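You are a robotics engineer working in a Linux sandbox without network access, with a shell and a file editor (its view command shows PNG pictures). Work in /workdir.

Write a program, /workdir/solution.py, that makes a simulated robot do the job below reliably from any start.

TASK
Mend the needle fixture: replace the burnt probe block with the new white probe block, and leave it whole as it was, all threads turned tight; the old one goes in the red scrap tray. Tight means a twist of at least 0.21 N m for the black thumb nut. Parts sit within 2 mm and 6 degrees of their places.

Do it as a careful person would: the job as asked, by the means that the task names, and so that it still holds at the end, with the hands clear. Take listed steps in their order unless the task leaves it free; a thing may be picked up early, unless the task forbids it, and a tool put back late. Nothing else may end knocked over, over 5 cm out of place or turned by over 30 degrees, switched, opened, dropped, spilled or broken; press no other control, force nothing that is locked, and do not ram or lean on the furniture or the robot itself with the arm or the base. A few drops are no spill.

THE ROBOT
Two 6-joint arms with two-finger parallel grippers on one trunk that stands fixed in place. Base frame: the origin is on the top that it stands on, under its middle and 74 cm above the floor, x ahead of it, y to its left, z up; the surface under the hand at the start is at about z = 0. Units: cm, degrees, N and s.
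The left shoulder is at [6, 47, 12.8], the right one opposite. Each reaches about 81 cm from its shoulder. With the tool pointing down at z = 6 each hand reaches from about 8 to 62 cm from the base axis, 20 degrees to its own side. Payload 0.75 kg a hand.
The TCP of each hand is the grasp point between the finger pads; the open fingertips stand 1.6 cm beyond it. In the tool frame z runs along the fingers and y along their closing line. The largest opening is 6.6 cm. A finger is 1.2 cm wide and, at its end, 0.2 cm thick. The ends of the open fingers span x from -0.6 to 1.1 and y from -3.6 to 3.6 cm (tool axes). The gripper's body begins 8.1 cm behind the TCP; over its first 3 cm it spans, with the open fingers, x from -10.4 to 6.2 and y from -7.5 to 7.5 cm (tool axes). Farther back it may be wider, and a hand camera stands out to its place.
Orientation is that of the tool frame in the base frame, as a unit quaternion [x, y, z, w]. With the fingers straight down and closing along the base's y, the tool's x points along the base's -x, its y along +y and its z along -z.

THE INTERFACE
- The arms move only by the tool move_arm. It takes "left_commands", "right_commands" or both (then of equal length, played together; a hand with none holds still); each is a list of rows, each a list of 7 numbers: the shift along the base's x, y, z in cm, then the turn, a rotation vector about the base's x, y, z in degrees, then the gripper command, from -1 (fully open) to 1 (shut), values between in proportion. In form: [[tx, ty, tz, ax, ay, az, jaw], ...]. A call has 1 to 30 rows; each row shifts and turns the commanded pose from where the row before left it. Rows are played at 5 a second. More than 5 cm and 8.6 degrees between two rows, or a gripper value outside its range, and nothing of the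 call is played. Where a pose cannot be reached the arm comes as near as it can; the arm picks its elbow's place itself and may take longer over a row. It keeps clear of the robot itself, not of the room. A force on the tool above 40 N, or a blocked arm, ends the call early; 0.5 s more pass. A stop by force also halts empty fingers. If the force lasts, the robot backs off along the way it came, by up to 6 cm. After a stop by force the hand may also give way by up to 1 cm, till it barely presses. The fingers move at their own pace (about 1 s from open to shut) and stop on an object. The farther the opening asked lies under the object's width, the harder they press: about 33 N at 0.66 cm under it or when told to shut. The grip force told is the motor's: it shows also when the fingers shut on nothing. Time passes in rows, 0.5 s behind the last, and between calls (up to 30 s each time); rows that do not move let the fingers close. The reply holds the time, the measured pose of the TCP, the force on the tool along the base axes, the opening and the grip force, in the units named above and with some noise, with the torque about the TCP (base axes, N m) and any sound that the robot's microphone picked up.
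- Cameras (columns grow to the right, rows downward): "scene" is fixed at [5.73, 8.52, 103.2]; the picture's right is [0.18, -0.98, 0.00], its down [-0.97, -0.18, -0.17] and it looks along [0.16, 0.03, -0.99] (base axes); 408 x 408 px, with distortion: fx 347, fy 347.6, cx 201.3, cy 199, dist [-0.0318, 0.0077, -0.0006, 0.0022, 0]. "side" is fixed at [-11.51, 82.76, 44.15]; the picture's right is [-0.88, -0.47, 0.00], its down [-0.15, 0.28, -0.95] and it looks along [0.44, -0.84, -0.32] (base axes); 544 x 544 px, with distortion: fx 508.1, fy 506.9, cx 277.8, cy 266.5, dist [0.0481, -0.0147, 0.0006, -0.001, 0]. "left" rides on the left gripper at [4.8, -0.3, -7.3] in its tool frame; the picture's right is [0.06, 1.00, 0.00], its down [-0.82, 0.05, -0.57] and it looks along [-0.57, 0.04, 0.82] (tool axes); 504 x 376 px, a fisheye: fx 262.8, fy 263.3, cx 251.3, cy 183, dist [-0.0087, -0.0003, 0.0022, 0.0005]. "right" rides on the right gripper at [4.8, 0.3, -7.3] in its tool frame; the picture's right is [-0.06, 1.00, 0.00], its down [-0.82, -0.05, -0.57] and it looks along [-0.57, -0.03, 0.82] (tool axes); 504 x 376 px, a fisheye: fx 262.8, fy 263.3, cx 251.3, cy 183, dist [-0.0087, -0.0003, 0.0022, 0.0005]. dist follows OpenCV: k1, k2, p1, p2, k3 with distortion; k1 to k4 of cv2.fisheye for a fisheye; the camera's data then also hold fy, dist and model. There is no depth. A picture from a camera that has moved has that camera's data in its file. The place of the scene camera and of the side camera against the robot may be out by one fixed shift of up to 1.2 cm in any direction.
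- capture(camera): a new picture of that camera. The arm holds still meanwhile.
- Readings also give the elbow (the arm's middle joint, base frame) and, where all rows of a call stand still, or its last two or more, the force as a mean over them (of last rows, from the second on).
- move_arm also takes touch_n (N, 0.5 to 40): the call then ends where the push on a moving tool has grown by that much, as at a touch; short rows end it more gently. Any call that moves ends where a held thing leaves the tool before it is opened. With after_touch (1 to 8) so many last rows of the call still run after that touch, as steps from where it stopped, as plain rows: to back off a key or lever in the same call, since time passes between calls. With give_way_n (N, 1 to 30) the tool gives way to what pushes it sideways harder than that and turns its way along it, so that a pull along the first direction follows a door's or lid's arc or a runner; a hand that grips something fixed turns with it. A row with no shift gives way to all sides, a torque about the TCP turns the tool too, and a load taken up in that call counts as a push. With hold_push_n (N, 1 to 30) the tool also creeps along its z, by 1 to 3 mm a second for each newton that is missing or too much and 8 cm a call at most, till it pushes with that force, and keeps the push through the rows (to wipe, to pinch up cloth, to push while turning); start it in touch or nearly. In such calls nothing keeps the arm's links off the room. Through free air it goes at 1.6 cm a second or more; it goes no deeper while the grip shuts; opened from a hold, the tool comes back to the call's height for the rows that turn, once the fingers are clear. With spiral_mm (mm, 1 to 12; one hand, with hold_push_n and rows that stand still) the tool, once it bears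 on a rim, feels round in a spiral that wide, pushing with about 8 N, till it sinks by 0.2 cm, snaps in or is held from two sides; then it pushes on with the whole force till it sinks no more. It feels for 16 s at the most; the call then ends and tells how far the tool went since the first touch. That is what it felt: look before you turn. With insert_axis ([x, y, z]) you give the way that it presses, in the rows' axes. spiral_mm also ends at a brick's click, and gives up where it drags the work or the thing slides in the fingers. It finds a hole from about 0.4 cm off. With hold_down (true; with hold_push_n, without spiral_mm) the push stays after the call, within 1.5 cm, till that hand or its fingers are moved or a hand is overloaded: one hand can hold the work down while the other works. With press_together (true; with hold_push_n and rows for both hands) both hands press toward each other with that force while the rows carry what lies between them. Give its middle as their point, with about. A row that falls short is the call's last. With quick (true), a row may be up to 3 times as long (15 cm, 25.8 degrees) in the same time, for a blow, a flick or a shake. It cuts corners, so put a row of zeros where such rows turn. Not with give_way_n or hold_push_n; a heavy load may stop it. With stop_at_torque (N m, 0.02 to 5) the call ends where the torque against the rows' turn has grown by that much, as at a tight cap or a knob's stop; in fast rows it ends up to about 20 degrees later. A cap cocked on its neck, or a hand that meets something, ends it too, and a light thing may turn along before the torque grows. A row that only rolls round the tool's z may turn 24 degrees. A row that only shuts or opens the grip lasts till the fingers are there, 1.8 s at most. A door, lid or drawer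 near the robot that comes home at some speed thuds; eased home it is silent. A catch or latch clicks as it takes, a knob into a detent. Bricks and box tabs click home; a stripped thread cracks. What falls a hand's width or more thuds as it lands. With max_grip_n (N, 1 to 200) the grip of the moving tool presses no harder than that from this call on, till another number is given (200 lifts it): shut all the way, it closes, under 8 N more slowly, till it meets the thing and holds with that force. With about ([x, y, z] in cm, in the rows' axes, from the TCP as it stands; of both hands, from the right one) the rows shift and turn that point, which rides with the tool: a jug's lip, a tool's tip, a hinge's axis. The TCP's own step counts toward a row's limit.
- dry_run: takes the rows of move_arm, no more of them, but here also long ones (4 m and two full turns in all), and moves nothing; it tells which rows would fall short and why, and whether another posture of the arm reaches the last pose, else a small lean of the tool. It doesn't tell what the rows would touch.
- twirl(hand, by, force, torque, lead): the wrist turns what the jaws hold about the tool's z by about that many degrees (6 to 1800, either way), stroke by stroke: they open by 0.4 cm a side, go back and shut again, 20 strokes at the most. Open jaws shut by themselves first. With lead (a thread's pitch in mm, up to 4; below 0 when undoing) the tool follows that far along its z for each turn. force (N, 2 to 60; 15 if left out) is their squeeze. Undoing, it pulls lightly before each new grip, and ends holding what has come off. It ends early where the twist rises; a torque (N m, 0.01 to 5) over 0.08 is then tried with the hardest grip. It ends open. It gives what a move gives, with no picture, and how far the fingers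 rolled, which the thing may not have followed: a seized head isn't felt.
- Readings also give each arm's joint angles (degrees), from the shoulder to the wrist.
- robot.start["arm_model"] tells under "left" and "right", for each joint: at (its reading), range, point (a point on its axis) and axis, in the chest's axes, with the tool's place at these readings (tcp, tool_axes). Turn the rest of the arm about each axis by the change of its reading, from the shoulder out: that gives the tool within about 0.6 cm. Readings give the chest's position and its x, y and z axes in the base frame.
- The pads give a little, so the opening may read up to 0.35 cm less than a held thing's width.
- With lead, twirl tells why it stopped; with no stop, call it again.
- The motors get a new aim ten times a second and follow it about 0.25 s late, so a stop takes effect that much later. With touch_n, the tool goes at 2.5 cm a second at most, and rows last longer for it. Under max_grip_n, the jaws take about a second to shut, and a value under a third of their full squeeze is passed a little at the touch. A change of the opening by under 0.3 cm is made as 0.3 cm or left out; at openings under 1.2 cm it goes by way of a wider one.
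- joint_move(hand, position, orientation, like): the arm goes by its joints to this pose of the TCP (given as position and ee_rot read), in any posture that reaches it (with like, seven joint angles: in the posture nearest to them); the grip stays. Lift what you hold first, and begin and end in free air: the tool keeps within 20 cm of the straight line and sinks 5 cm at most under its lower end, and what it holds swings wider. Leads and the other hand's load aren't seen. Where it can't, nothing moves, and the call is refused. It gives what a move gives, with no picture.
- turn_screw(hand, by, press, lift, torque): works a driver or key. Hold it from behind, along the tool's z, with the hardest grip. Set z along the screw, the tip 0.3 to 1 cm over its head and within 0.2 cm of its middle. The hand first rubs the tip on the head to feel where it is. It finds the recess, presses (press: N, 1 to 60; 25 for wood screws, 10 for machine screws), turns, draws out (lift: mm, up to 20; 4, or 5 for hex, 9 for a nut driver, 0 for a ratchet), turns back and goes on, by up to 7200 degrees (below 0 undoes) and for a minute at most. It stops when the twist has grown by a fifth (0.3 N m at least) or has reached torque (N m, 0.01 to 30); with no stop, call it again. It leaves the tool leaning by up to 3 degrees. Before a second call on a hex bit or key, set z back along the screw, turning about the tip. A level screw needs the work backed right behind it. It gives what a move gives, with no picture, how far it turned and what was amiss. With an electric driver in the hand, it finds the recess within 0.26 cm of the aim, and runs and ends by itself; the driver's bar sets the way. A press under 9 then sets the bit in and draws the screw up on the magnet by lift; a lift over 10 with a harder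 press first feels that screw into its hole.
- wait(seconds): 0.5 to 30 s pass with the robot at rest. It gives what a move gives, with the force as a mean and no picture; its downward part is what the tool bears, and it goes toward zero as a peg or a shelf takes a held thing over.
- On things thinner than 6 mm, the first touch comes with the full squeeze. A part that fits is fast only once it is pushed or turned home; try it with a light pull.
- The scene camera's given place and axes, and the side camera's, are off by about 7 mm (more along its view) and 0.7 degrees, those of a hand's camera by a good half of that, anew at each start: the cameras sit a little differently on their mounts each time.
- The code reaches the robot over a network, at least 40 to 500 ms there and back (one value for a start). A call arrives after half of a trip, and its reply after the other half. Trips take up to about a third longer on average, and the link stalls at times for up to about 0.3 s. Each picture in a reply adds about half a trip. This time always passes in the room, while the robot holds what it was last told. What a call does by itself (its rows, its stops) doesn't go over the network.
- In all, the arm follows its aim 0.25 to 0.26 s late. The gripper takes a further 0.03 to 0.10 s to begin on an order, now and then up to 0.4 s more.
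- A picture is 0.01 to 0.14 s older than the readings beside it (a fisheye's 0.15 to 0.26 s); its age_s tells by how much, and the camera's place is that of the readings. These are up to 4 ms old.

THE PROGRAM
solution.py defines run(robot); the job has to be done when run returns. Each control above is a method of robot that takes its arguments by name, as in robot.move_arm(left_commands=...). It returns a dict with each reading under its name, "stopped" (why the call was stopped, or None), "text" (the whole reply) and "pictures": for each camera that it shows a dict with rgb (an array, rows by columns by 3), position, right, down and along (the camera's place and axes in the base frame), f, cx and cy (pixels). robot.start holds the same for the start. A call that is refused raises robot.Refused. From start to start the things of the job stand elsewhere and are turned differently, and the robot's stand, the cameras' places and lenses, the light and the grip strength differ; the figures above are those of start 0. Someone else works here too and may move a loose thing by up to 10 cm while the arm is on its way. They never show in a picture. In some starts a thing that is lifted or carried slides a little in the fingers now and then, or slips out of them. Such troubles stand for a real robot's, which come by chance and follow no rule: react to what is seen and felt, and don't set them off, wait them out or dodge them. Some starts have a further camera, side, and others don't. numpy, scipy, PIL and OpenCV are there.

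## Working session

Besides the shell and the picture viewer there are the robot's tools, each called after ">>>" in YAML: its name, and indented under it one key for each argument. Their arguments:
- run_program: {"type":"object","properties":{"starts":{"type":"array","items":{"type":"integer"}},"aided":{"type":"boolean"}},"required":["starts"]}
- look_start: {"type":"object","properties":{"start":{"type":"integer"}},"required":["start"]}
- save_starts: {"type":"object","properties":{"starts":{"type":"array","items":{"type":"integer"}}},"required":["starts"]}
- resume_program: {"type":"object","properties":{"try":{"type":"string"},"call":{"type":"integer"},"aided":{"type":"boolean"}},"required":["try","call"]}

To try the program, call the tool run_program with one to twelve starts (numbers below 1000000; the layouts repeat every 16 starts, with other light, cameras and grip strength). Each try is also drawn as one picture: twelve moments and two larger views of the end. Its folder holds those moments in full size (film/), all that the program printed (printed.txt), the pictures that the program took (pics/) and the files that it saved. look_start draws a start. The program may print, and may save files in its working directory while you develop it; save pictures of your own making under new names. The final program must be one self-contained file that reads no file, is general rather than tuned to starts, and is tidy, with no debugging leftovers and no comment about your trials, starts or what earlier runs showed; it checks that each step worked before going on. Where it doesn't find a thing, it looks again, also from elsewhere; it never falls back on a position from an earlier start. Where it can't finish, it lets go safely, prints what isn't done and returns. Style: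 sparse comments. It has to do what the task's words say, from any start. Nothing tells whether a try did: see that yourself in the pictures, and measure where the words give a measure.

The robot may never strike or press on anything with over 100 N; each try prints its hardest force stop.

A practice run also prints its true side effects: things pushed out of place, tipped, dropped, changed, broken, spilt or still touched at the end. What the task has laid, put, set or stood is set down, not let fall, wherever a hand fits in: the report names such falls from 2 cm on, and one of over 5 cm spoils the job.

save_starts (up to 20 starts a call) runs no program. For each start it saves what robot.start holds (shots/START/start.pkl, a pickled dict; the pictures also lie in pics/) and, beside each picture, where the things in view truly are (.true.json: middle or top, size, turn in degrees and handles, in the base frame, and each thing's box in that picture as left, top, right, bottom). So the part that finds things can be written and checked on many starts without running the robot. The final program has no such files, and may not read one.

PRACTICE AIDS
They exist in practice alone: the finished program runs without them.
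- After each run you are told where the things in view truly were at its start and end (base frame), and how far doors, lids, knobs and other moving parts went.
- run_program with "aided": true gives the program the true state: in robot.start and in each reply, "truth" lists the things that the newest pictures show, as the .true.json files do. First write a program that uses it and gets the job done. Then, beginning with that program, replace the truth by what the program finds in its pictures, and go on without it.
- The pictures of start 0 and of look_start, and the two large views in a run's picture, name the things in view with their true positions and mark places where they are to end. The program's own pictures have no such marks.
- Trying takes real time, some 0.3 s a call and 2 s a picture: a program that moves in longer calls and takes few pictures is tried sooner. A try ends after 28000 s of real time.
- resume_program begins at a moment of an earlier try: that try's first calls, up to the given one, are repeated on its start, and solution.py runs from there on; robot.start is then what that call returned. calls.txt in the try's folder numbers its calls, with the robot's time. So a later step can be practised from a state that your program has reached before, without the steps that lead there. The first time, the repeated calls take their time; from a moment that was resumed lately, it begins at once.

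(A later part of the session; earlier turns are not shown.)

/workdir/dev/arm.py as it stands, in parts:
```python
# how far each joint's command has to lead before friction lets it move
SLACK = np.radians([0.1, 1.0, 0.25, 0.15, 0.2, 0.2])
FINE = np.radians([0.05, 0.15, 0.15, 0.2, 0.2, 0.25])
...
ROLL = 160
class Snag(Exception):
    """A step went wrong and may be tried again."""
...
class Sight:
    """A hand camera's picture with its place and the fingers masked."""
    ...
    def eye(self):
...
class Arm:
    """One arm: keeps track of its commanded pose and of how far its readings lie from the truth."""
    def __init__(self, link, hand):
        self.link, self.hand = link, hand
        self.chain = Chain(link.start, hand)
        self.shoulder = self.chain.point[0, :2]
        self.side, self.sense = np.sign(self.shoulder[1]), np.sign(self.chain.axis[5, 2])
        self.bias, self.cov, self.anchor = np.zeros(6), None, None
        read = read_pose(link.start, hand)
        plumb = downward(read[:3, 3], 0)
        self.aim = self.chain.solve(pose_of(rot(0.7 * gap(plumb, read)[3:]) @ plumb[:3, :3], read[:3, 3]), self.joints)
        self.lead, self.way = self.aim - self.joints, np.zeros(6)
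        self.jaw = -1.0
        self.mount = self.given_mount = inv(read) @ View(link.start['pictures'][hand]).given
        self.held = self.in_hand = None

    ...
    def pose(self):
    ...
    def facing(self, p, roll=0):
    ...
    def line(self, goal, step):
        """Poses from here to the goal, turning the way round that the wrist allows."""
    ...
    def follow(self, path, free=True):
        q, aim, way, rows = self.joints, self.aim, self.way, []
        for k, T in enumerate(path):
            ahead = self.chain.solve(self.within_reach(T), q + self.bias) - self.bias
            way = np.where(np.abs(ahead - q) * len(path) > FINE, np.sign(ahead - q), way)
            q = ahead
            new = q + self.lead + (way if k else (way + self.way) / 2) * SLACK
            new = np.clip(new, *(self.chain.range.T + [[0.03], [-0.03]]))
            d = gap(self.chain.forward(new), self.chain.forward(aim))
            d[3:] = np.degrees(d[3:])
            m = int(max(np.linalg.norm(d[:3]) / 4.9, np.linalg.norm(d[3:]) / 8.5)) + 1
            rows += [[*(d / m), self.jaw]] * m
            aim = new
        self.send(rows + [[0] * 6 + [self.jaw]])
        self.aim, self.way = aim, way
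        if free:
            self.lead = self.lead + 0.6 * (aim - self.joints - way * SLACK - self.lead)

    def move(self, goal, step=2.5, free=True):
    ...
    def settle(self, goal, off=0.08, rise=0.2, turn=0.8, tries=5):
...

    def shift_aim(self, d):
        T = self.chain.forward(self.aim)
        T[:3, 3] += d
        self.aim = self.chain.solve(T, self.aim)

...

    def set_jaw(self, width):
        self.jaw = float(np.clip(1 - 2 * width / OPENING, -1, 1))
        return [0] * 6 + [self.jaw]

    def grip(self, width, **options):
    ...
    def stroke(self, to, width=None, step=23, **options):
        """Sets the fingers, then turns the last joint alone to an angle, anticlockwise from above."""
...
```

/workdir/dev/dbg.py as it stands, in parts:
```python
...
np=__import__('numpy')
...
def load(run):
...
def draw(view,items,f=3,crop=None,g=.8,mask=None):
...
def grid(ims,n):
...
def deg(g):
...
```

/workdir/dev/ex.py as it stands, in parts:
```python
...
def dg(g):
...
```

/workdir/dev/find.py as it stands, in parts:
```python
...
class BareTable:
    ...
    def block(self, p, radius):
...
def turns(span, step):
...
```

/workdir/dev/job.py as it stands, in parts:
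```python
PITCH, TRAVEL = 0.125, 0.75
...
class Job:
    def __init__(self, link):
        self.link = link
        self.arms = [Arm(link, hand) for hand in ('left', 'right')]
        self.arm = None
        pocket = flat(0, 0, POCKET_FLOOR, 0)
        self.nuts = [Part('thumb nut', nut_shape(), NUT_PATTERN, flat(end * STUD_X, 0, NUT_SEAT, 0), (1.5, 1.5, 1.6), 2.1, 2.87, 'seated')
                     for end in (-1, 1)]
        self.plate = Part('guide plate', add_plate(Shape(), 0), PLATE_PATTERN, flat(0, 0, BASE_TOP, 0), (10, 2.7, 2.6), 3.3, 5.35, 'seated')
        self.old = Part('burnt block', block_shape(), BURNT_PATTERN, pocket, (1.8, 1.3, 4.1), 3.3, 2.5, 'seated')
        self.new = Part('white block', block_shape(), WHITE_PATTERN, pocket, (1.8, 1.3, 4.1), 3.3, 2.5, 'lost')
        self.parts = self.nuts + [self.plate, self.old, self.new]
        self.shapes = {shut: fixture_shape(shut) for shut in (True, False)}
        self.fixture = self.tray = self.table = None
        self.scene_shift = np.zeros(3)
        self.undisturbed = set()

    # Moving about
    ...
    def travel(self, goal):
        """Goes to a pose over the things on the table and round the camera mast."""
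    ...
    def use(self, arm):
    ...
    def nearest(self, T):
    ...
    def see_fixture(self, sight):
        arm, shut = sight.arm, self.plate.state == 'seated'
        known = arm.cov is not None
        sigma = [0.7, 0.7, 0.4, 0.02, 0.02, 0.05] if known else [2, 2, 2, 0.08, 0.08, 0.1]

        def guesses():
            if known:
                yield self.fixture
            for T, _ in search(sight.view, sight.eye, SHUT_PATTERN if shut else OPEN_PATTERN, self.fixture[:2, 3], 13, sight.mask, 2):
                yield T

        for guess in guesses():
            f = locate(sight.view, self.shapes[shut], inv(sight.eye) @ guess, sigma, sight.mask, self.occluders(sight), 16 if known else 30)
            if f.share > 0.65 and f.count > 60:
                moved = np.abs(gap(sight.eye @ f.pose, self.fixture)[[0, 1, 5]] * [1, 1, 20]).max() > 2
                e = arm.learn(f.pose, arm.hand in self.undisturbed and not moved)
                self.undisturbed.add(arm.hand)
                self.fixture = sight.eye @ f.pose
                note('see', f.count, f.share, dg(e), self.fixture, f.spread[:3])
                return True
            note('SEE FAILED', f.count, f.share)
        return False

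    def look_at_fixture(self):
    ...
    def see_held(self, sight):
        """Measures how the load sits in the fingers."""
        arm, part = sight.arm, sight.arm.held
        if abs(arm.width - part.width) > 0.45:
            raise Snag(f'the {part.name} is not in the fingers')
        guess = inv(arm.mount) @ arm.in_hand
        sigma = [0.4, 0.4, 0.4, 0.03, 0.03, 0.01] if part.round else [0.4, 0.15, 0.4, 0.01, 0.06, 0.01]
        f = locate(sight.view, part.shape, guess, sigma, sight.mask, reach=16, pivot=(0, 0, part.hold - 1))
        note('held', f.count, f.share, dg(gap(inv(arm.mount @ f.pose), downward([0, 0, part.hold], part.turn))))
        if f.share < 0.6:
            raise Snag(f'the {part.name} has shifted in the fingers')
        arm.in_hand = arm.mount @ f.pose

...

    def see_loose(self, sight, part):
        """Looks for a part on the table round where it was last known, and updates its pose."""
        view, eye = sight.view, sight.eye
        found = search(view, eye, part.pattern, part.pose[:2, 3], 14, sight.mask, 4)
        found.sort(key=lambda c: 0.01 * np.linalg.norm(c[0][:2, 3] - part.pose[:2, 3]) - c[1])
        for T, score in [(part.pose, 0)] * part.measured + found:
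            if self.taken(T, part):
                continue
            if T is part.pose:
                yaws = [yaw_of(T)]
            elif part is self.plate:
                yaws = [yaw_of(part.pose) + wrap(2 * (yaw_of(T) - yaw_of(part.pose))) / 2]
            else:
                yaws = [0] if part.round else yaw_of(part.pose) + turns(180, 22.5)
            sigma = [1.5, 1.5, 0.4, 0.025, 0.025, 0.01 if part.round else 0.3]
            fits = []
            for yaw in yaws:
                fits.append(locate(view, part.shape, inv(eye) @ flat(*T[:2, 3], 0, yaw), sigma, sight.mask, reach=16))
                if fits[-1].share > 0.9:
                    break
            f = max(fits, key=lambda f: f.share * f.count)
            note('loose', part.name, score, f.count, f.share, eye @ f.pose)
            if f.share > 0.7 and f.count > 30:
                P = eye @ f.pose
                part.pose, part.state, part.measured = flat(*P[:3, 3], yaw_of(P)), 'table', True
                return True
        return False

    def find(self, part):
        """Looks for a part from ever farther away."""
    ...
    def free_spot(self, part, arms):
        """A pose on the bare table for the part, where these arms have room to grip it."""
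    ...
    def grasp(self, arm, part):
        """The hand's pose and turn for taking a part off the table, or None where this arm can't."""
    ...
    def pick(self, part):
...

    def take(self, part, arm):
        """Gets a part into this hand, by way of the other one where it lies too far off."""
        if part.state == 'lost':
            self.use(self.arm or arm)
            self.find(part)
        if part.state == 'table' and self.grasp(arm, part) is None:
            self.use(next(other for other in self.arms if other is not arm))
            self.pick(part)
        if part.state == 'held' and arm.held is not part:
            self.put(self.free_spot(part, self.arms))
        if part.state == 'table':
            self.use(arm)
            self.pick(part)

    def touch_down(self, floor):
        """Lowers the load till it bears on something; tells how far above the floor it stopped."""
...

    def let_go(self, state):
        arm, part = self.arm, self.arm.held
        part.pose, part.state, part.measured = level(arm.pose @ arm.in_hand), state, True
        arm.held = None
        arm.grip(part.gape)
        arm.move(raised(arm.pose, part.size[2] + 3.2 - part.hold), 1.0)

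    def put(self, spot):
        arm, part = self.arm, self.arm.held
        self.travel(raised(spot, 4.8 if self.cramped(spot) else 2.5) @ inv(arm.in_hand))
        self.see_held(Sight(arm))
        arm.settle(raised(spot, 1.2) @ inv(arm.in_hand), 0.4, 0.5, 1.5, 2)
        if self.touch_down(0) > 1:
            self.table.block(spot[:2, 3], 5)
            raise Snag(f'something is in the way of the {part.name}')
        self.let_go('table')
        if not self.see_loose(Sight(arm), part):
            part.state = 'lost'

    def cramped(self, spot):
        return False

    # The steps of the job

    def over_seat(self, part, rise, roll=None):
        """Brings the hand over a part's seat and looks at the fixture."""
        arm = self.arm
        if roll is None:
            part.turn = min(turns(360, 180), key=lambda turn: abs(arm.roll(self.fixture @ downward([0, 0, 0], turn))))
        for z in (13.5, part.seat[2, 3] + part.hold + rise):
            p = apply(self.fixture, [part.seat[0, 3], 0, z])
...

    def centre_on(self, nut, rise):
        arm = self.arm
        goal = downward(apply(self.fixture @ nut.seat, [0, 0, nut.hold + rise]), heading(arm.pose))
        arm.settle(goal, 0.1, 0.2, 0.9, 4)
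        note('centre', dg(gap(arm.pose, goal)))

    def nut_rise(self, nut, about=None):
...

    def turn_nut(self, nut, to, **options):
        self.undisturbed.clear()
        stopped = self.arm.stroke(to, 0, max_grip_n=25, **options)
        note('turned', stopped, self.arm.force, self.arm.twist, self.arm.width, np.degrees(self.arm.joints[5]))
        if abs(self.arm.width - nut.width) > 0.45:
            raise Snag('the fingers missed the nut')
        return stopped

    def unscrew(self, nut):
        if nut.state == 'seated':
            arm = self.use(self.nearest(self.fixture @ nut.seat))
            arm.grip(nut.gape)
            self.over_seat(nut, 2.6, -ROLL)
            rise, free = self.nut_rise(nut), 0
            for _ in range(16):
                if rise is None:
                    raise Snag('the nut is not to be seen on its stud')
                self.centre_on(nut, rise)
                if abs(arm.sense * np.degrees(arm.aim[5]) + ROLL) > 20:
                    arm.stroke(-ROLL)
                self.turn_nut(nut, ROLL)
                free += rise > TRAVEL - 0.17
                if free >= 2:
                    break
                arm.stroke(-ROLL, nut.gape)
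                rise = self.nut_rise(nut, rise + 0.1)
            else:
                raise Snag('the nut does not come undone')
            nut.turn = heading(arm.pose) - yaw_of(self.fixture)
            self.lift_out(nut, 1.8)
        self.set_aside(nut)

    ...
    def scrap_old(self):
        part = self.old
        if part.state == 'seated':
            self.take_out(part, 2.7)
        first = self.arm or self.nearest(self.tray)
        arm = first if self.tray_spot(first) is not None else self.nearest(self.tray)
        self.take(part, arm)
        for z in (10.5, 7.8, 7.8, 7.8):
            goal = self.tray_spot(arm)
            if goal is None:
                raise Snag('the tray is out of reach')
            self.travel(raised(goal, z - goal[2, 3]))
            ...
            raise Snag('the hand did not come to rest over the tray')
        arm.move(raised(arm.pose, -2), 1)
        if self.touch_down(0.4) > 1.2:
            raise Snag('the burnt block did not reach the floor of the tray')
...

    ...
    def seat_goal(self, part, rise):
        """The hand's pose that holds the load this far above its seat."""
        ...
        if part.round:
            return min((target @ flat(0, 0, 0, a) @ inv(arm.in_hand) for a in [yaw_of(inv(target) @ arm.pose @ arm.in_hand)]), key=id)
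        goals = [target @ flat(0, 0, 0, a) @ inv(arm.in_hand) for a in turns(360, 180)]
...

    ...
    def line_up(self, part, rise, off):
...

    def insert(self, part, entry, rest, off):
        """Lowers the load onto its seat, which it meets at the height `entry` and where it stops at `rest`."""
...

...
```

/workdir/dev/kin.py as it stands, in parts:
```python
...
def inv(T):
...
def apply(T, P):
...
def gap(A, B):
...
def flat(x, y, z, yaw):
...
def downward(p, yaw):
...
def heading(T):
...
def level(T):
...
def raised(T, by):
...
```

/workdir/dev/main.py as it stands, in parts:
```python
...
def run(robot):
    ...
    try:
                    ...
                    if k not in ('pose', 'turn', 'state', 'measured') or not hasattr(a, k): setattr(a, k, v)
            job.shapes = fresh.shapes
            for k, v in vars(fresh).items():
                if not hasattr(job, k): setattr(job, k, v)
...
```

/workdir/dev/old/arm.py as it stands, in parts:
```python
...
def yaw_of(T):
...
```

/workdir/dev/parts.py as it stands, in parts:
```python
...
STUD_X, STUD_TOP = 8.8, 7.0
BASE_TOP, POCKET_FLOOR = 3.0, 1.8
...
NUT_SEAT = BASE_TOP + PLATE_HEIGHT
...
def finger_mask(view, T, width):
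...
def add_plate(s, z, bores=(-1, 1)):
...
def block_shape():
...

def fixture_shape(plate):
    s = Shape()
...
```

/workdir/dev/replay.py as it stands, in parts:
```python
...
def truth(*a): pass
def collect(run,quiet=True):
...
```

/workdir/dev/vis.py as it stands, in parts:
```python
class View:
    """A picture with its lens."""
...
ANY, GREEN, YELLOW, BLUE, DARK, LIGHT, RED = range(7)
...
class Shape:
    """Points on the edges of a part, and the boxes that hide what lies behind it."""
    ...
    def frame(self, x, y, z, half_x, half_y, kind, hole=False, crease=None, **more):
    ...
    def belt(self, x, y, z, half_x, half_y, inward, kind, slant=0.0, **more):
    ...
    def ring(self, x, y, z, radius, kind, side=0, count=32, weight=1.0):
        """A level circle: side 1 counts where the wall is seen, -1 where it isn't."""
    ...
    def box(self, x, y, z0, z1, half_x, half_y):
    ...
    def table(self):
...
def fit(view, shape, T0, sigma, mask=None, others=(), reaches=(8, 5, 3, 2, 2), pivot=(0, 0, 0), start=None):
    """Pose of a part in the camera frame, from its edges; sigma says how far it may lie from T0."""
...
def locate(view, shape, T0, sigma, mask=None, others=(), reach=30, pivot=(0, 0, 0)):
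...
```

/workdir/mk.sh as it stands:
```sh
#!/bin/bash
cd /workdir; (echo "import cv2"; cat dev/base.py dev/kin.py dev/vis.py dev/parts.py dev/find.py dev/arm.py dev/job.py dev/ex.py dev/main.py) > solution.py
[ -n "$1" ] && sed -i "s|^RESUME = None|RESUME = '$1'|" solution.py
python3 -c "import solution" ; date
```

View /workdir/tmp/a.png

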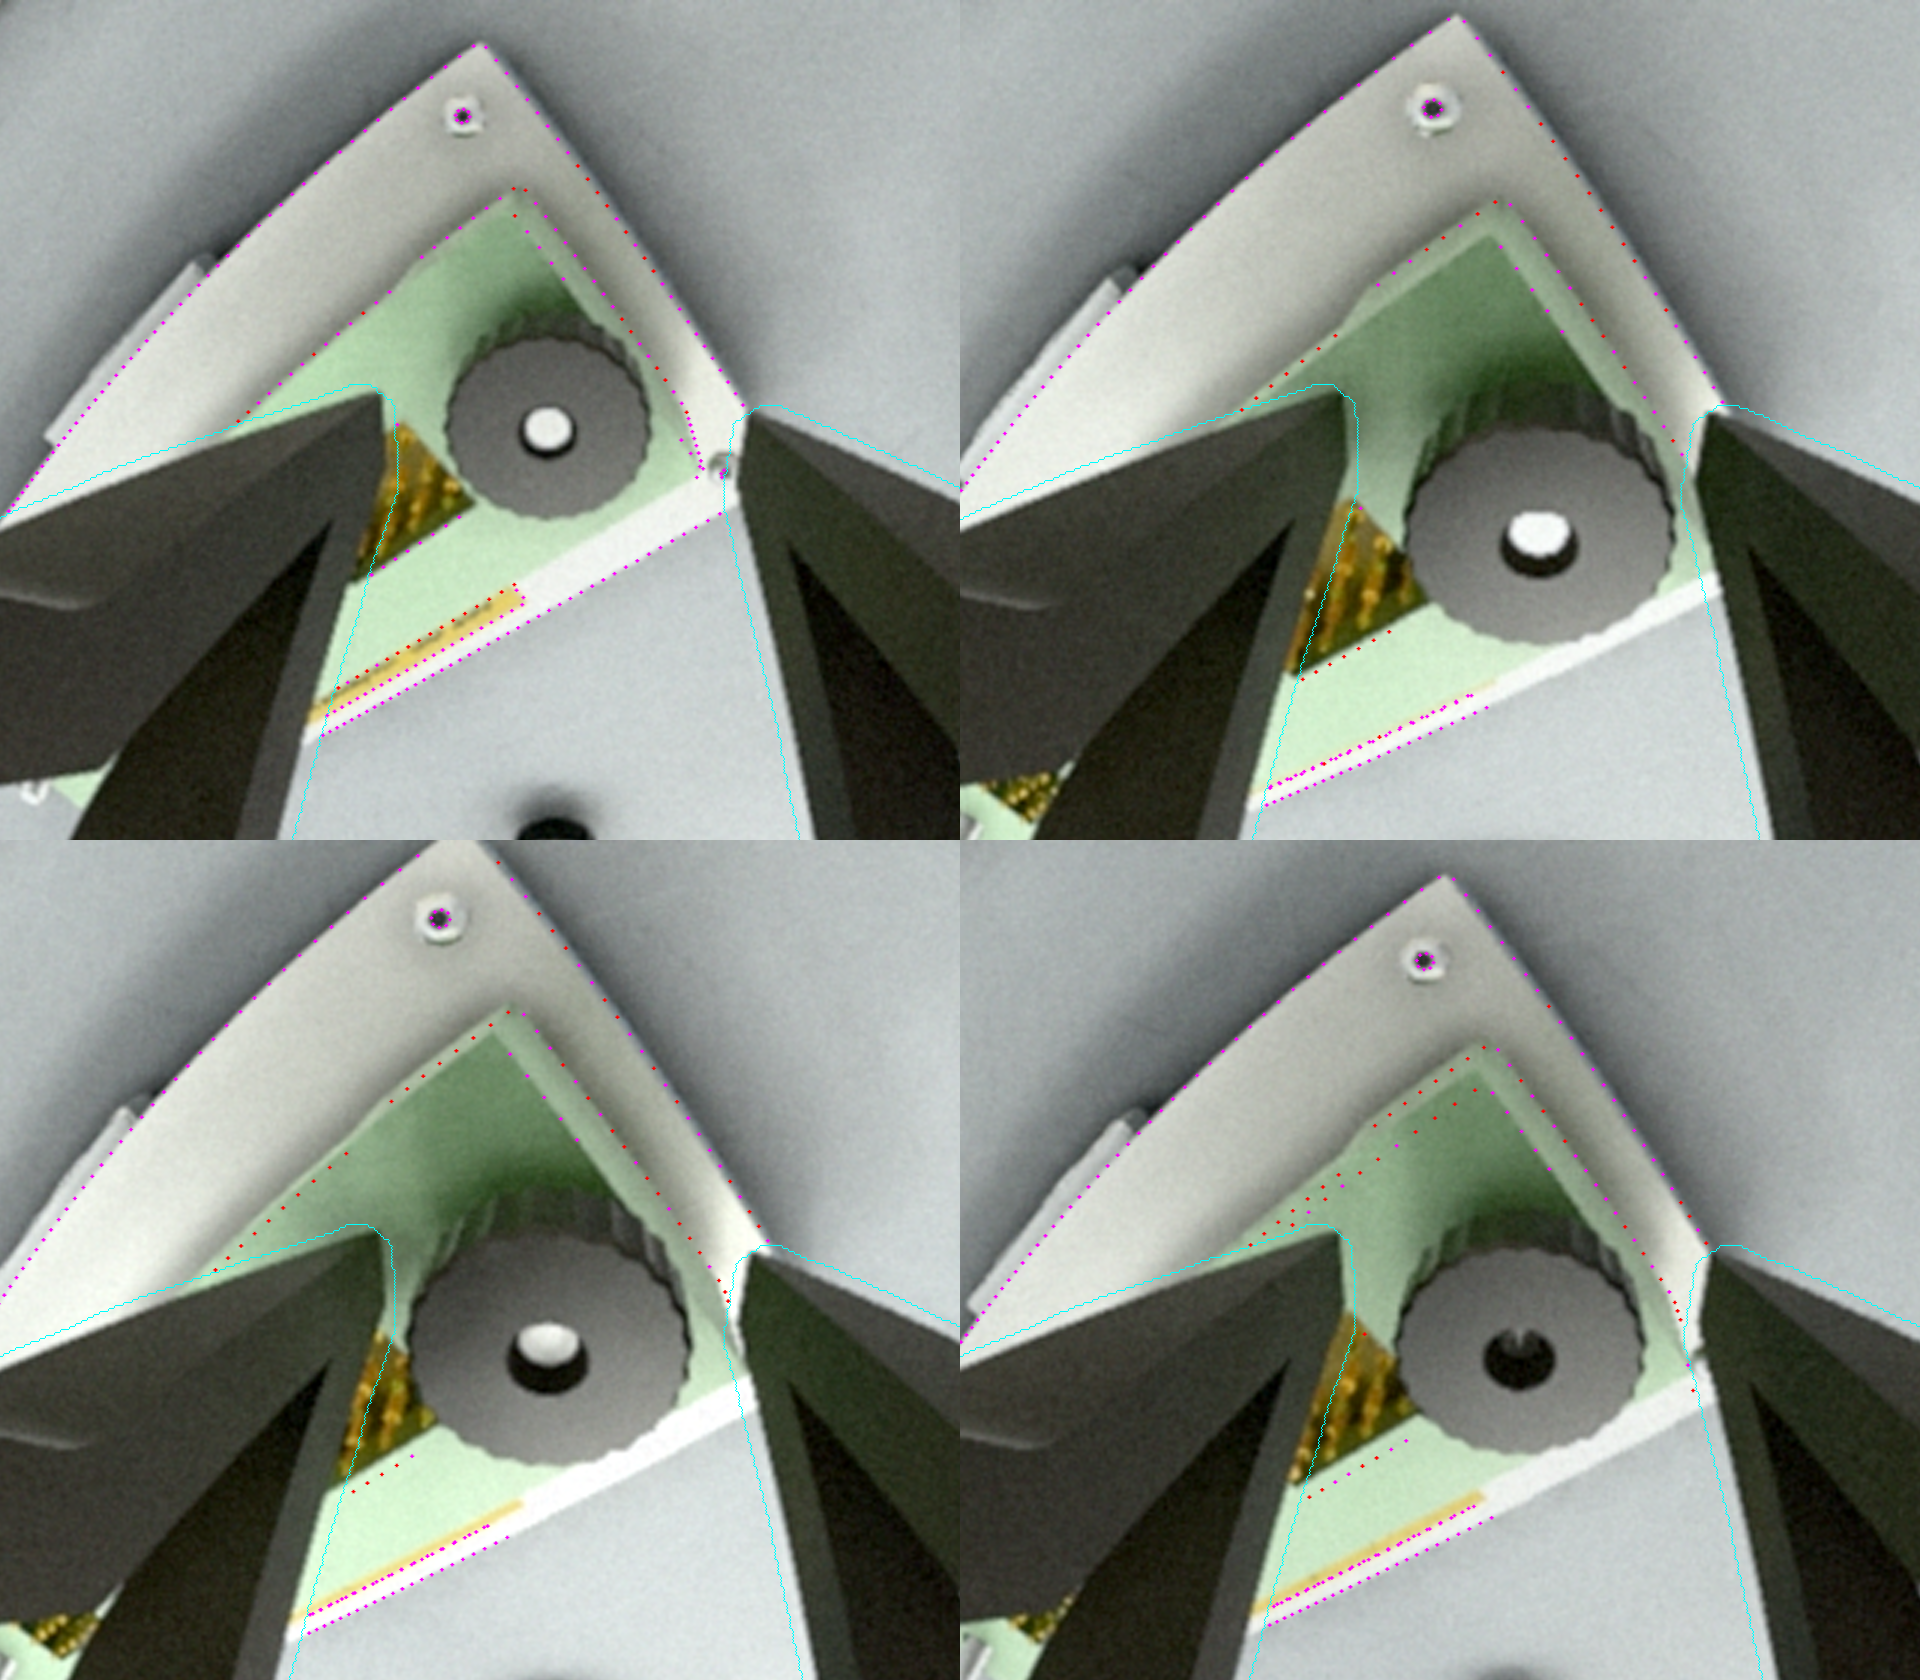

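```bash
cd /workdir; cat > tmp/v5.py <<'E'
exec(open('/workdir/dev/dbg.py').read())
for f in ('parts','find','arm','job'): exec(open(f'/workdir/dev/{f}.py').read())
class Lk: pass
def restore(path):
    u = pickle.Unpickler(open(path, 'rb')); u.persistent_load = lambda i: Lk() if i == 'link' else globals()[i]
    return u.load()
job=restore('/workdir/runs/016_start2/mark_6.pkl')[0]
L=load('016_start2')[0]
ims=[]; sh=block_shape()
for call in (174,177,194,197,207,218):
    n,k,o=L[call-164]; a=[x for x in job.arms if x.hand==k['camera']][0]
    last=[x[2] for x in L[:call-164+1] if 'left_position' in x[2]][-1]
    v=View(o['pictures'][k['camera']]); m=finger_mask(v,inv(a.mount),last[a.hand+'_width'])
    T0=inv(a.mount)@inv(downward([0,0,3.3],0))
    f=locate(v,sh,T0,[.4,.4,.4,.03,.06,.1],m,reach=16,pivot=(0,0,2.3))
    print(call,f.count,f.share,deg(gap(inv(a.mount@f.pose),downward([0,0,3.3],0))),deg(f.spread))
    ims.append(draw(v,[(sh,f.pose,m)],f=5,crop=(185,70,315,230),mask=m))
cv2.imwrite('/workdir/tmp/a.png',grid(ims,3))
E
python3 tmp/v5.py
```

```text
174 115 1.0 [-0.13 -0.02  0.07  0.17 -1.6   0.16] [0.02 0.01 0.03 0.59 0.38 0.38]
177 77 1.0 [-0.14 -0.   -0.05 -0.09 -1.61 -0.38] [0.02 0.01 0.04 0.68 0.37 0.43]
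194 114 0.9906103286384976 [ 0.    0.09 -0.11  0.1   0.07 -0.01] [0.01 0.01 0.03 0.58 0.37 0.33]
197 74 0.9562043795620438 [-0.09  0.   -0.03 -0.04 -1.65  0.47] [0.02 0.01 0.05 0.61 0.4  0.47]
207 74 0.916083916083916 [-0.05  0.01  0.04 -0.18 -0.55 -0.43] [0.02 0.01 0.06 0.65 0.38 0.41]
218 70 0.8601398601398601 [-0.05  0.01  0.07 -0.04 -0.5  -0.25] [0.02 0.01 0.06 0.64 0.37 0.42]
```

View /workdir/tmp/a.png

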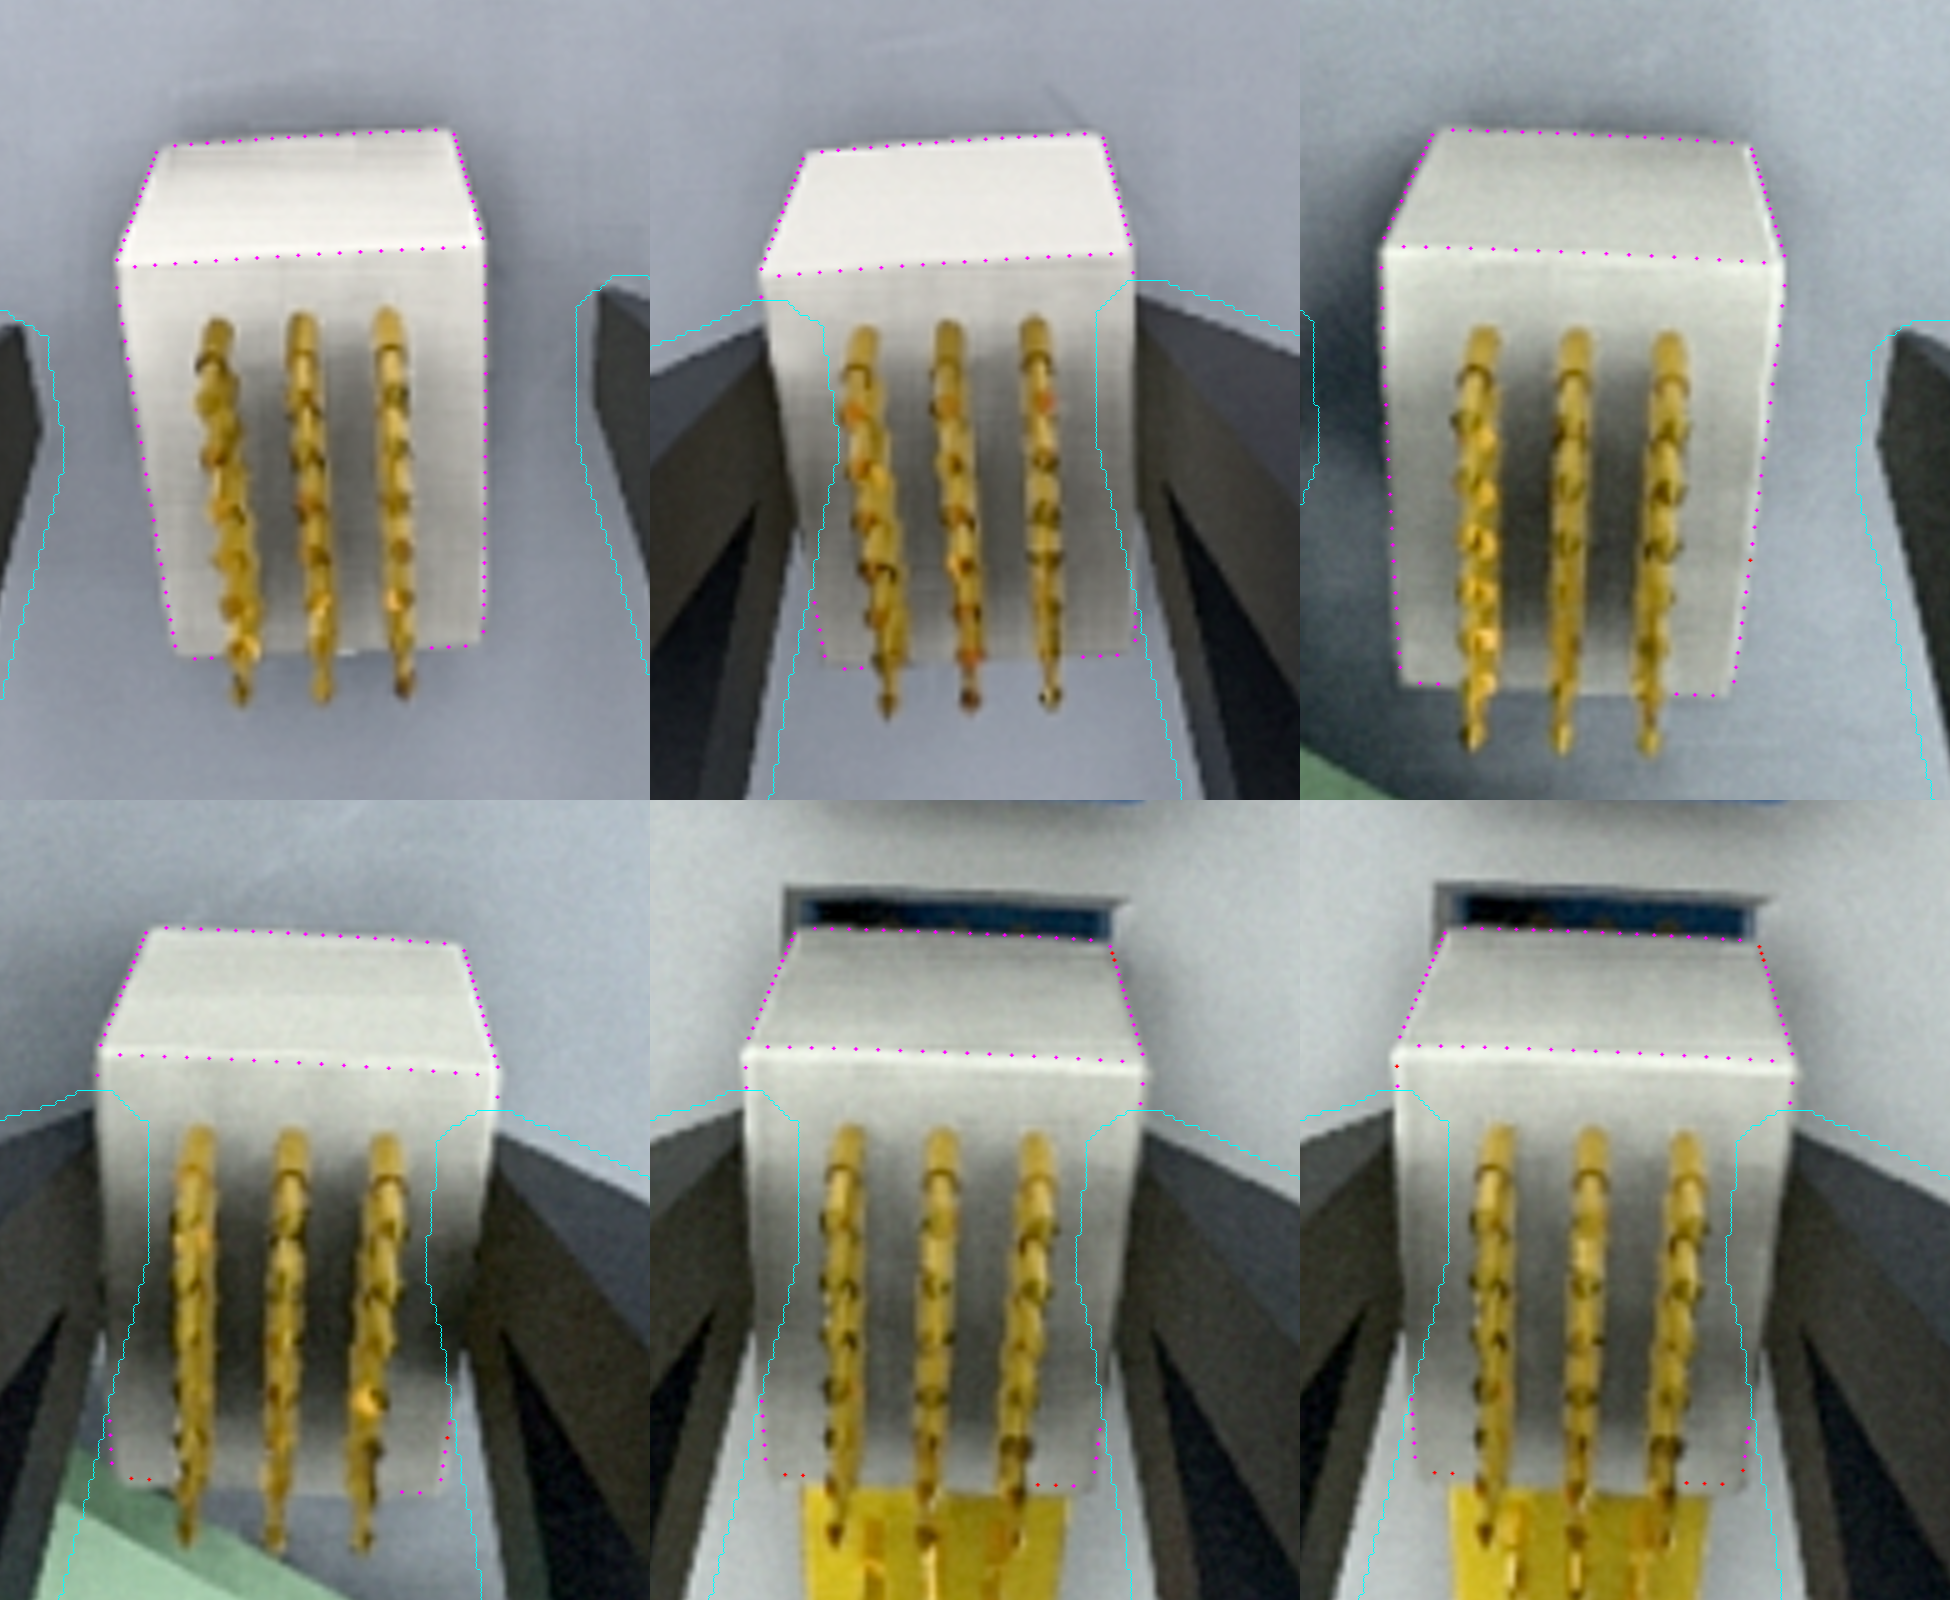

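```bash
cd /workdir; cat > tmp/v6.py <<'E'
exec(open('/workdir/dev/replay.py').read())
note=lambda *a:None
D=[]
orig=Arm.follow
def spy(self,path,free=True):
    q0=self.joints; w0=self.way.copy()
    orig(self,path,free)
    D[-1].setdefault(self.hand,[]).append((q0,self.joints,self.aim.copy(),self.way.copy(),w0,free))
Arm.follow=spy
for r in ('015_start0','015_start2'):
    D.append({}); collect(r)
pickle.dump(D,open('/workdir/tmp/fr.pkl','wb'))
E
python3 tmp/v6.py
cat > tmp/v7.py <<'E'
import pickle,numpy as np,itertools
np.set_printoptions(precision=3,suppress=True,linewidth=200)
D=pickle.load(open('/workdir/tmp/fr.pkl','rb'))
S=[v for d in D for v in d.values() if len(v)>10]
S0=np.array([0.1,1,.25,.15,.2,.2])
def ev(ql,qt,r0,rt,s0=S0,ps=np.array([.1,.3,.1,.05,.1,.05]),qs=.02,old=False,show=False):
    E=[]
    for s in S:
        x=np.c_[np.zeros(6),s0]; P=np.array([np.diag([1,p*p]) for p in ps]); e=[]
        for k,(q0,q1,aim,way,w0,free) in enumerate(s):
            tr=np.degrees(np.abs(q1-q0)); r=np.degrees(aim-q1); H=np.c_[np.ones(6),way]
            miss=r-(H*x).sum(1)
            if k>3 and tr.max()<4: e.append(miss)
            if old: x[:,0]+=.6*miss; continue
            P[:,0,0]+=ql**2+(qt*tr[1:3].sum())**2; P[:,1,1]+=qs**2
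            PH=np.einsum('jab,jb->ja',P,H); K=PH/((H*PH).sum(1)+r0**2+(rt*tr)**2)[:,None]
            x+=K*miss[:,None]; P-=K[:,:,None]*PH[:,None]
        if show: print(len(e),np.sqrt(np.mean(np.square(e),0)),x[:,1])
        E+=e
    return np.sqrt(np.mean(np.square(E),0))
print('old',ev(0,0,0,0,old=True,show=True))
res=[(ev(*p),p) for p in itertools.product((.02,.05,.1),(0,.01,.03),(.1,.2),(0,.02,.06))]
w=np.array([1,.4,.6,.35,.35,0])
for e,p in sorted(res,key=lambda r:np.linalg.norm(r[0]*w))[:6]: print(e,p)
ev(*sorted(res,key=lambda r:np.linalg.norm(r[0]*w))[0][1],show=True)
E
python3 tmp/v7.py
```

```text
end Snag('the nut is not to be seen on its stud') 93 93
end Done() 196 196
30 [0.142 0.359 0.142 0.126 0.207 0.272] [0.1  1.   0.25 0.15 0.2  0.2 ]
39 [0.092 0.267 0.256 0.116 0.376 0.211] [0.1  1.   0.25 0.15 0.2  0.2 ]
20 [0.159 0.356 0.403 0.14  0.419 0.264] [0.1  1.   0.25 0.15 0.2  0.2 ]
old [0.127 0.321 0.268 0.125 0.34  0.245]
[0.136 0.257 0.238 0.123 0.327 0.244] (0.1, 0.01, 0.2, 0)
[0.138 0.263 0.239 0.125 0.323 0.246] (0.05, 0.01, 0.2, 0)
[0.139 0.257 0.239 0.125 0.334 0.247] (0.1, 0.03, 0.2, 0.02)
[0.141 0.261 0.237 0.125 0.332 0.246] (0.1, 0.03, 0.2, 0)
[0.142 0.265 0.238 0.126 0.329 0.249] (0.05, 0.03, 0.2, 0.02)
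[0.139 0.27  0.242 0.123 0.328 0.245] (0.05, 0.01, 0.1, 0)
30 [0.148 0.206 0.139 0.12  0.198 0.246] [0.131 0.894 0.432 0.074 0.321 0.113]
39 [0.088 0.257 0.238 0.112 0.366 0.215] [0.111 1.065 0.262 0.096 0.136 0.153]
20 [0.184 0.318 0.334 0.146 0.394 0.291] [0.074 1.041 0.104 0.143 0.054 0.065]
```

```bash
cd /workdir/dev; python3 - <<'E'
def sub(path, pairs):
    s=open(path).read()
    for a,b in pairs:
        assert s.count(a)==1,(path,a,s.count(a))
        s=s.replace(a,b)
    open(path,'w').write(s)
open('/workdir/dev/sub.py','w').write('''def sub(path, pairs):
    path='/workdir/dev/'+path; s=open(path).read()
    for a,b in pairs:
        assert s.count(a)==1,(path,a,s.count(a))
        s=s.replace(a,b)
    open(path,'w').write(s)
def between(path,a,b,new):
    path='/workdir/dev/'+path; s=open(path).read()
    assert s.count(a)==1,(a,s.count(a)); i=s.index(a); j=s.index(b,i+len(a)) if b else len(s)
    open(path,'w').write(s[:i]+new+s[j:])
''')
exec(open('/workdir/dev/sub.py').read())
sub('arm.py',[
("SLACK = np.radians([0.1, 1.0, 0.25, 0.15, 0.2, 0.2])","SLACK = np.radians([0.12, 0.9, 0.25, 0.12, 0.17, 0.15])"),
("        self.lead, self.way = self.aim - self.joints, np.zeros(6)\n",
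 "        self.lead, self.slack, self.way = self.aim - self.joints, SLACK, np.zeros(6)\n        self.doubt = np.array([np.diag(np.square([0.02, 0.35 * s])) for s in SLACK])\n"),
("(way + self.way) / 2) * SLACK","(way + self.way) / 2) * self.slack"),
("        q, aim, way, rows = self.joints, self.aim, self.way, []\n","        start = self.joints\n        q, aim, way, rows = start, self.aim, self.way, []\n"),
("""            self.lead = self.lead + 0.6 * (aim - self.joints - way * SLACK - self.lead)
""","""            self.adapt(np.abs(self.joints - start)[1:3].sum())

    def adapt(self, travel):
        \"\"\"Kalman update, joint by joint, of the command's steady lead and of the friction's slack.\"\"\"
        self.doubt += np.diag([np.radians(0.12) ** 2 + (0.012 * travel) ** 2, np.radians(0.015) ** 2])
        H = np.c_[np.ones(6), self.way]
        PH = np.einsum('jab,jb->ja', self.doubt, H)
        K = PH / ((H * PH).sum(1) + np.radians(0.18) ** 2)[:, None]
        miss = self.aim - self.joints - self.lead - self.way * self.slack
        self.lead, self.slack = self.lead + K[:, 0] * miss, np.clip(self.slack + K[:, 1] * miss, 0.4 * SLACK, 2 * SLACK)
        self.doubt -= K[:, :, None] * PH[:, None]
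""")])
between('arm.py',"    def shift_aim(self, d):","    def set_jaw","")
between('parts.py',"def fixture_shape(plate):",None,'''def fixture_shape(plate, loose=False):
    """The fixture with or without its plate; a loose plate only hides things."""
    s = Shape()
    s.frame(0, 0, BASE_TOP, 11, 5.2, ANY)
    s.belt(0, 0, POCKET_FLOOR, 11, 5.2, -Z, BLUE, 0.1)
    s.belt(0, 0, 0, 11, 5.2, Z, BLUE, 0.1, weight=0.3)
    s.frame(0, -4.18, BASE_TOP, 4.57, 0.53, YELLOW)
    s.box(0, 0, 0, BASE_TOP, 11, 5.2)
    for k in (-1, 1):
        for j in (-1, 1):
            s.ring(k * 9.98, j * 4.29, 3.28, 0.12, DARK, count=8)
        if plate:
            s.box(k * STUD_X, 0, NUT_SEAT + 0.3, 8.0, 1.3, 1.3)
        else:
            s.frame(k * 5, 0, 4.49, 1.8, 1.3, YELLOW if k > 0 else BLUE, crease=ANY)
            s.box(k * 5, 0, BASE_TOP, 4.49, 1.8, 1.3)
            s.box(k * 5, 0, 4.5, 5.9, 1.3, 0.75)
            s.box(k * STUD_X, 0, BASE_TOP, STUD_TOP, 0.3, 0.3)
    if not plate:
        s.box(0, 0, BASE_TOP, 4.5, 1.8, 1.3)
        s.box(0, 0, 4.5, 5.9, 1.3, 0.75)
    elif loose:
        s.box(0, 0, BASE_TOP, NUT_SEAT, 10.15, 2.85)
    else:
        add_plate(s, BASE_TOP, ())
    return s
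''')
sub('job.py',[
("        self.shapes = {shut: fixture_shape(shut) for shut in (True, False)}\n",""),
("""        sigma = [0.7, 0.7, 0.4, 0.02, 0.02, 0.05] if known else [2, 2, 2, 0.08, 0.08, 0.1]
""","""        sigma = [0.7, 0.7, 0.1, 0.004, 0.004, 0.05] if known else [2, 2, 2, 0.08, 0.08, 0.1]
        shape = fixture_shape(shut, self.loosened)
"""),
("locate(sight.view, self.shapes[shut], inv","locate(sight.view, shape, inv"),
("        self.undisturbed = set()\n","        self.undisturbed, self.loosened = set(), False\n"),
("        self.undisturbed.clear()\n        stopped = self.arm.stroke","        self.undisturbed.clear()\n        self.loosened = True\n        stopped = self.arm.stroke"),
])
between('job.py',"        guess = inv(arm.mount) @ arm.in_hand\n","    def see_loose",'''        guess, pivot = inv(arm.mount) @ arm.in_hand, (0, 0, part.hold - 1)
        pitch = 0.06 if part is self.plate else 0.001
        f = locate(sight.view, part.shape, guess, [0.4, 0.2, 0.4, 0.001, pitch, 0.004], sight.mask, reach=16, pivot=pivot)
        if f.share < 0.8:
            tipped = locate(sight.view, part.shape, guess, [0.6, 0.3, 0.6, 0.02, 0.2, 0.02], sight.mask, reach=24, pivot=pivot)
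            note('tipped', f.share, tipped.share)
            f = tipped if tipped.share > f.share + 0.1 else f
        note('held', f.count, f.share, dg(gap(inv(arm.mount @ f.pose), downward([0, 0, part.hold], part.turn))))
        if f.share < 0.6:
            raise Snag(f'the {part.name} has shifted in the fingers')
        arm.in_hand = arm.mount @ f.pose

    def see_seated(self, sight, part, rises):
        """Where a part sits against its seat on the fixture, or None where it isn't seen there."""
        seat = inv(sight.eye) @ self.fixture @ part.seat
        sigma = [0.08, 0.08, 1.5, 0.002, 0.002, 0.002] if part.round else [0.15, 0.15, 1.5, 0.02, 0.02, 0.02]
        fits = [fit(sight.view, part.shape, seat, sigma, sight.mask, reaches=(6, 4, 3, 2, 2), start=raised_by) for raised_by in
                (seat @ flat(0, 0, z, 0) for z in rises)]
        f = max(fits, key=lambda f: f.count * f.share)
        note('seated', f.count, f.share, dg(gap(inv(seat) @ f.pose, np.eye(4))))
        return (inv(seat) @ f.pose)[:3, 3] if f.share > 0.55 and f.count > 20 else None

''')
between('job.py',"    def take(self, part, arm):","    def let_go",'''    def bring_near(self, part, arm):
        """Has the other hand pass a part over by way of the table, where it is too far off for this one."""
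        if part.state == 'lost':
            self.use(self.arm or arm)
            self.find(part)
        if part.state == 'table' and self.grasp(arm, part) is None:
            self.use(next(other for other in self.arms if other is not arm))
            self.pick(part)
        if part.state == 'held' and arm.held is not part:
            self.put(self.free_spot(part, self.arms))

    def take(self, part, arm):
        self.bring_near(part, arm)
        if part.state != 'held':
            self.use(arm)
            self.pick(part)

    def sink(self, goal, rest, wiggle=0.0):
        """Lowers the load in light steps, circling a little where it stalls; tells how far above `rest` it stays."""
        arm = self.arm
        above, stalls = arm.pose[2, 3] - goal[2, 3], 0
        while stalls < (4 if wiggle else 2):
            depth = max(above - 1, rest - 0.45)
            path = arm.line(raised(goal, depth), 0.3)
            if stalls and wiggle:
                path += [flat(*wiggle * stalls * np.array([np.cos(a), np.sin(a)]), 0, 0) @ path[-1] for a in turns(450, 45)] + path[-1:] * 2
            arm.follow(path, False)
            was, above = above, arm.pose[2, 3] - goal[2, 3]
            note('sink', stalls, depth, dg(gap(arm.pose, goal)), arm.force)
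            if above < rest + 0.22 and depth < rest - 0.2:
                break
            stalls = stalls + 1 if above > was - 0.3 else 0
        return above - rest

''')
between('job.py',"    def put(self, spot):","    # The steps",'''    def put(self, spot):
        arm, part = self.arm, self.arm.held
        self.travel(raised(spot, 2.5) @ inv(arm.in_hand))
        self.see_held(Sight(arm))
        arm.settle(raised(spot, 1) @ inv(arm.in_hand), 0.4, 0.5, 1.5, 2)
        if self.sink(spot @ inv(arm.in_hand), 0) > 0.8:
            self.table.block(spot[:2, 3], 5)
            raise Snag(f'something is in the way of the {part.name}')
        self.let_go('table')
        if not self.see_loose(Sight(arm), part):
            part.state = 'lost'

''')
between('job.py',"    def centre_on(","    def turn_nut",'''    def centre_on(self, nut, offset):
        arm = self.arm
        goal = downward(apply(self.fixture @ nut.seat, offset + nut.hold * Z), heading(arm.pose))
        arm.settle(goal, 0.12, 0.25, 0.9, 3)
        note('centre', dg(gap(arm.pose, goal)), np.degrees(arm.slack))

    def see_nut(self, nut, about=None):
        rises = (0, 0.4, 0.8) if about is None else (about, about - 0.25, about + 0.25)
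        offset = self.see_seated(self.look_at_fixture(), nut, rises)
        if offset is None:
            raise Snag('the nut is not to be seen on its stud')
        return offset

''')
sub('job.py',[
("""            rise, free = self.nut_rise(nut), 0
            for _ in range(16):
                if rise is None:
                    raise Snag('the nut is not to be seen on its stud')
                self.centre_on(nut, rise)
""","""            offset, free = self.see_nut(nut), 0
            for _ in range(16):
                self.centre_on(nut, offset)
"""),
("free += rise > TRAVEL","free += offset[2] > TRAVEL"),
("rise = self.nut_rise(nut, rise + 0.1)","offset = self.see_nut(nut, offset[2] + 0.1)"),
("""        arm.move(raised(arm.pose, -2), 1)
        if self.touch_down(0.4) > 1.2:""","""        goal = level(arm.pose @ arm.in_hand) @ inv(arm.in_hand)
        arm.move(raised(goal, 1.8), 0.8)
        if self.sink(goal, 0.4) > 0.8:"""),
("""            return min((target @ flat(0, 0, 0, a) @ inv(arm.in_hand) for a in [yaw_of(inv(target) @ arm.pose @ arm.in_hand)]), key=id)""",
"""            return target @ flat(0, 0, 0, yaw_of(inv(target) @ arm.pose @ arm.in_hand)) @ inv(arm.in_hand)"""),
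])
between('job.py',"    def insert(",None,'''    def insert(self, part, entry, rest):
        """Lowers the load onto its seat, which it meets at the height `entry` and where it stops at `rest`."""
        arm = self.arm
        for _ in range(4):
            self.line_up(part, entry + 0.45, 0.1)
            self.undisturbed.clear()
            left = self.sink(self.seat_goal(part, 0), rest, 0.1)
            truth(arm)
            if left < 0.3:
                return
            arm.move(self.seat_goal(part, entry + 0.8), 0.7)
        raise Snag(f'the {part.name} does not go onto its seat')

    def fit_new(self):
        part = self.new
        arm = self.nearest(self.fixture)
        self.take(part, arm)
        self.travel(self.seat_goal(part, 5))
        self.look_at_fixture()
        self.line_up(part, 3.2, 0.3)
        self.insert(part, BASE_TOP - POCKET_FLOOR, 0)
        self.let_go('seated')
        self.see_seated(self.look_at_fixture(), part, (0, 0.6, 1.2))

    def fit_plate(self):
        part = self.plate
        arm = self.nearest(self.fixture)
        self.take(part, arm)
        self.travel(self.fixture @ flat(0, -7.5, 0, 0) @ inv(self.fixture) @ self.seat_goal(part, 5.2))
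        self.look_at_fixture()
        self.travel(self.seat_goal(part, 5.2))
        self.insert(part, STUD_TOP - BASE_TOP, 0)
        self.let_go('seated')
        self.see_seated(self.look_at_fixture(), part, (0, 0.6, 1.2))

    def screw_on(self, nut):
        arm = self.nearest(self.fixture @ nut.seat)
        if nut.state != 'seated':
            self.take(nut, arm)
            self.travel(arm.facing(apply(self.fixture @ nut.seat, [0, 0, nut.hold + 4]), ROLL))
            self.look_at_fixture()
            self.insert(nut, STUD_TOP - NUT_SEAT, TRAVEL)
            self.turn_nut(nut, -ROLL)
            arm.held, nut.state = None, 'seated'
            truth(arm)
        rise = None
        for _ in range(12):
            arm.stroke(ROLL, nut.gape)
            offset = self.see_nut(nut, rise)
            rise = offset[2] - 0.1
            self.centre_on(nut, offset - 0.1 * Z)
            if rise < 0.1:
                for to in np.arange(ROLL - 20, -ROLL - 1, -20):
                    self.turn_nut(nut, to, step=7)
                    if abs(arm.twist) > 0.3:
                        break
                truth(arm)
                if abs(arm.twist) > 0.3:
                    break
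            elif self.turn_nut(nut, -ROLL, stop_at_torque=0.2):
                note('EARLY STOP')
            truth(arm)
        arm.grip(nut.gape)
        arm.move(raised(arm.pose, 3), 1)
        self.see_nut(nut)

    def fetch_new(self):
        self.bring_near(self.new, self.nearest(self.fixture))

    def steps(self):
        return ([('find the parts', self.survey), ('fetch the white block', self.fetch_new)]
                + [('undo a nut', self.unscrew, nut) for nut in self.nuts]
                + [('lift the plate off', self.remove_plate), ('scrap the burnt block', self.scrap_old),
                   ('fit the white block', self.fit_new), ('put the plate back', self.fit_plate)]
                + [('tighten a nut', self.screw_on, nut) for nut in self.nuts])
''')
sub('main.py',[("            job.shapes = fresh.shapes\n","""            for a in job.arms:
                if not hasattr(a, 'slack'):
                    a.slack = np.radians([0.1, 1.0, 0.25, 0.15, 0.2, 0.2]); a.doubt = np.array([np.diag(np.square([0.004, 0.2 * s])) for s in SLACK]); job.loosened = True; first += a.hand == 'left'
""")])
E
cd ..; ./mk.sh 016_start2/mark_6
```

```text
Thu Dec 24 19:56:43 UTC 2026
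```

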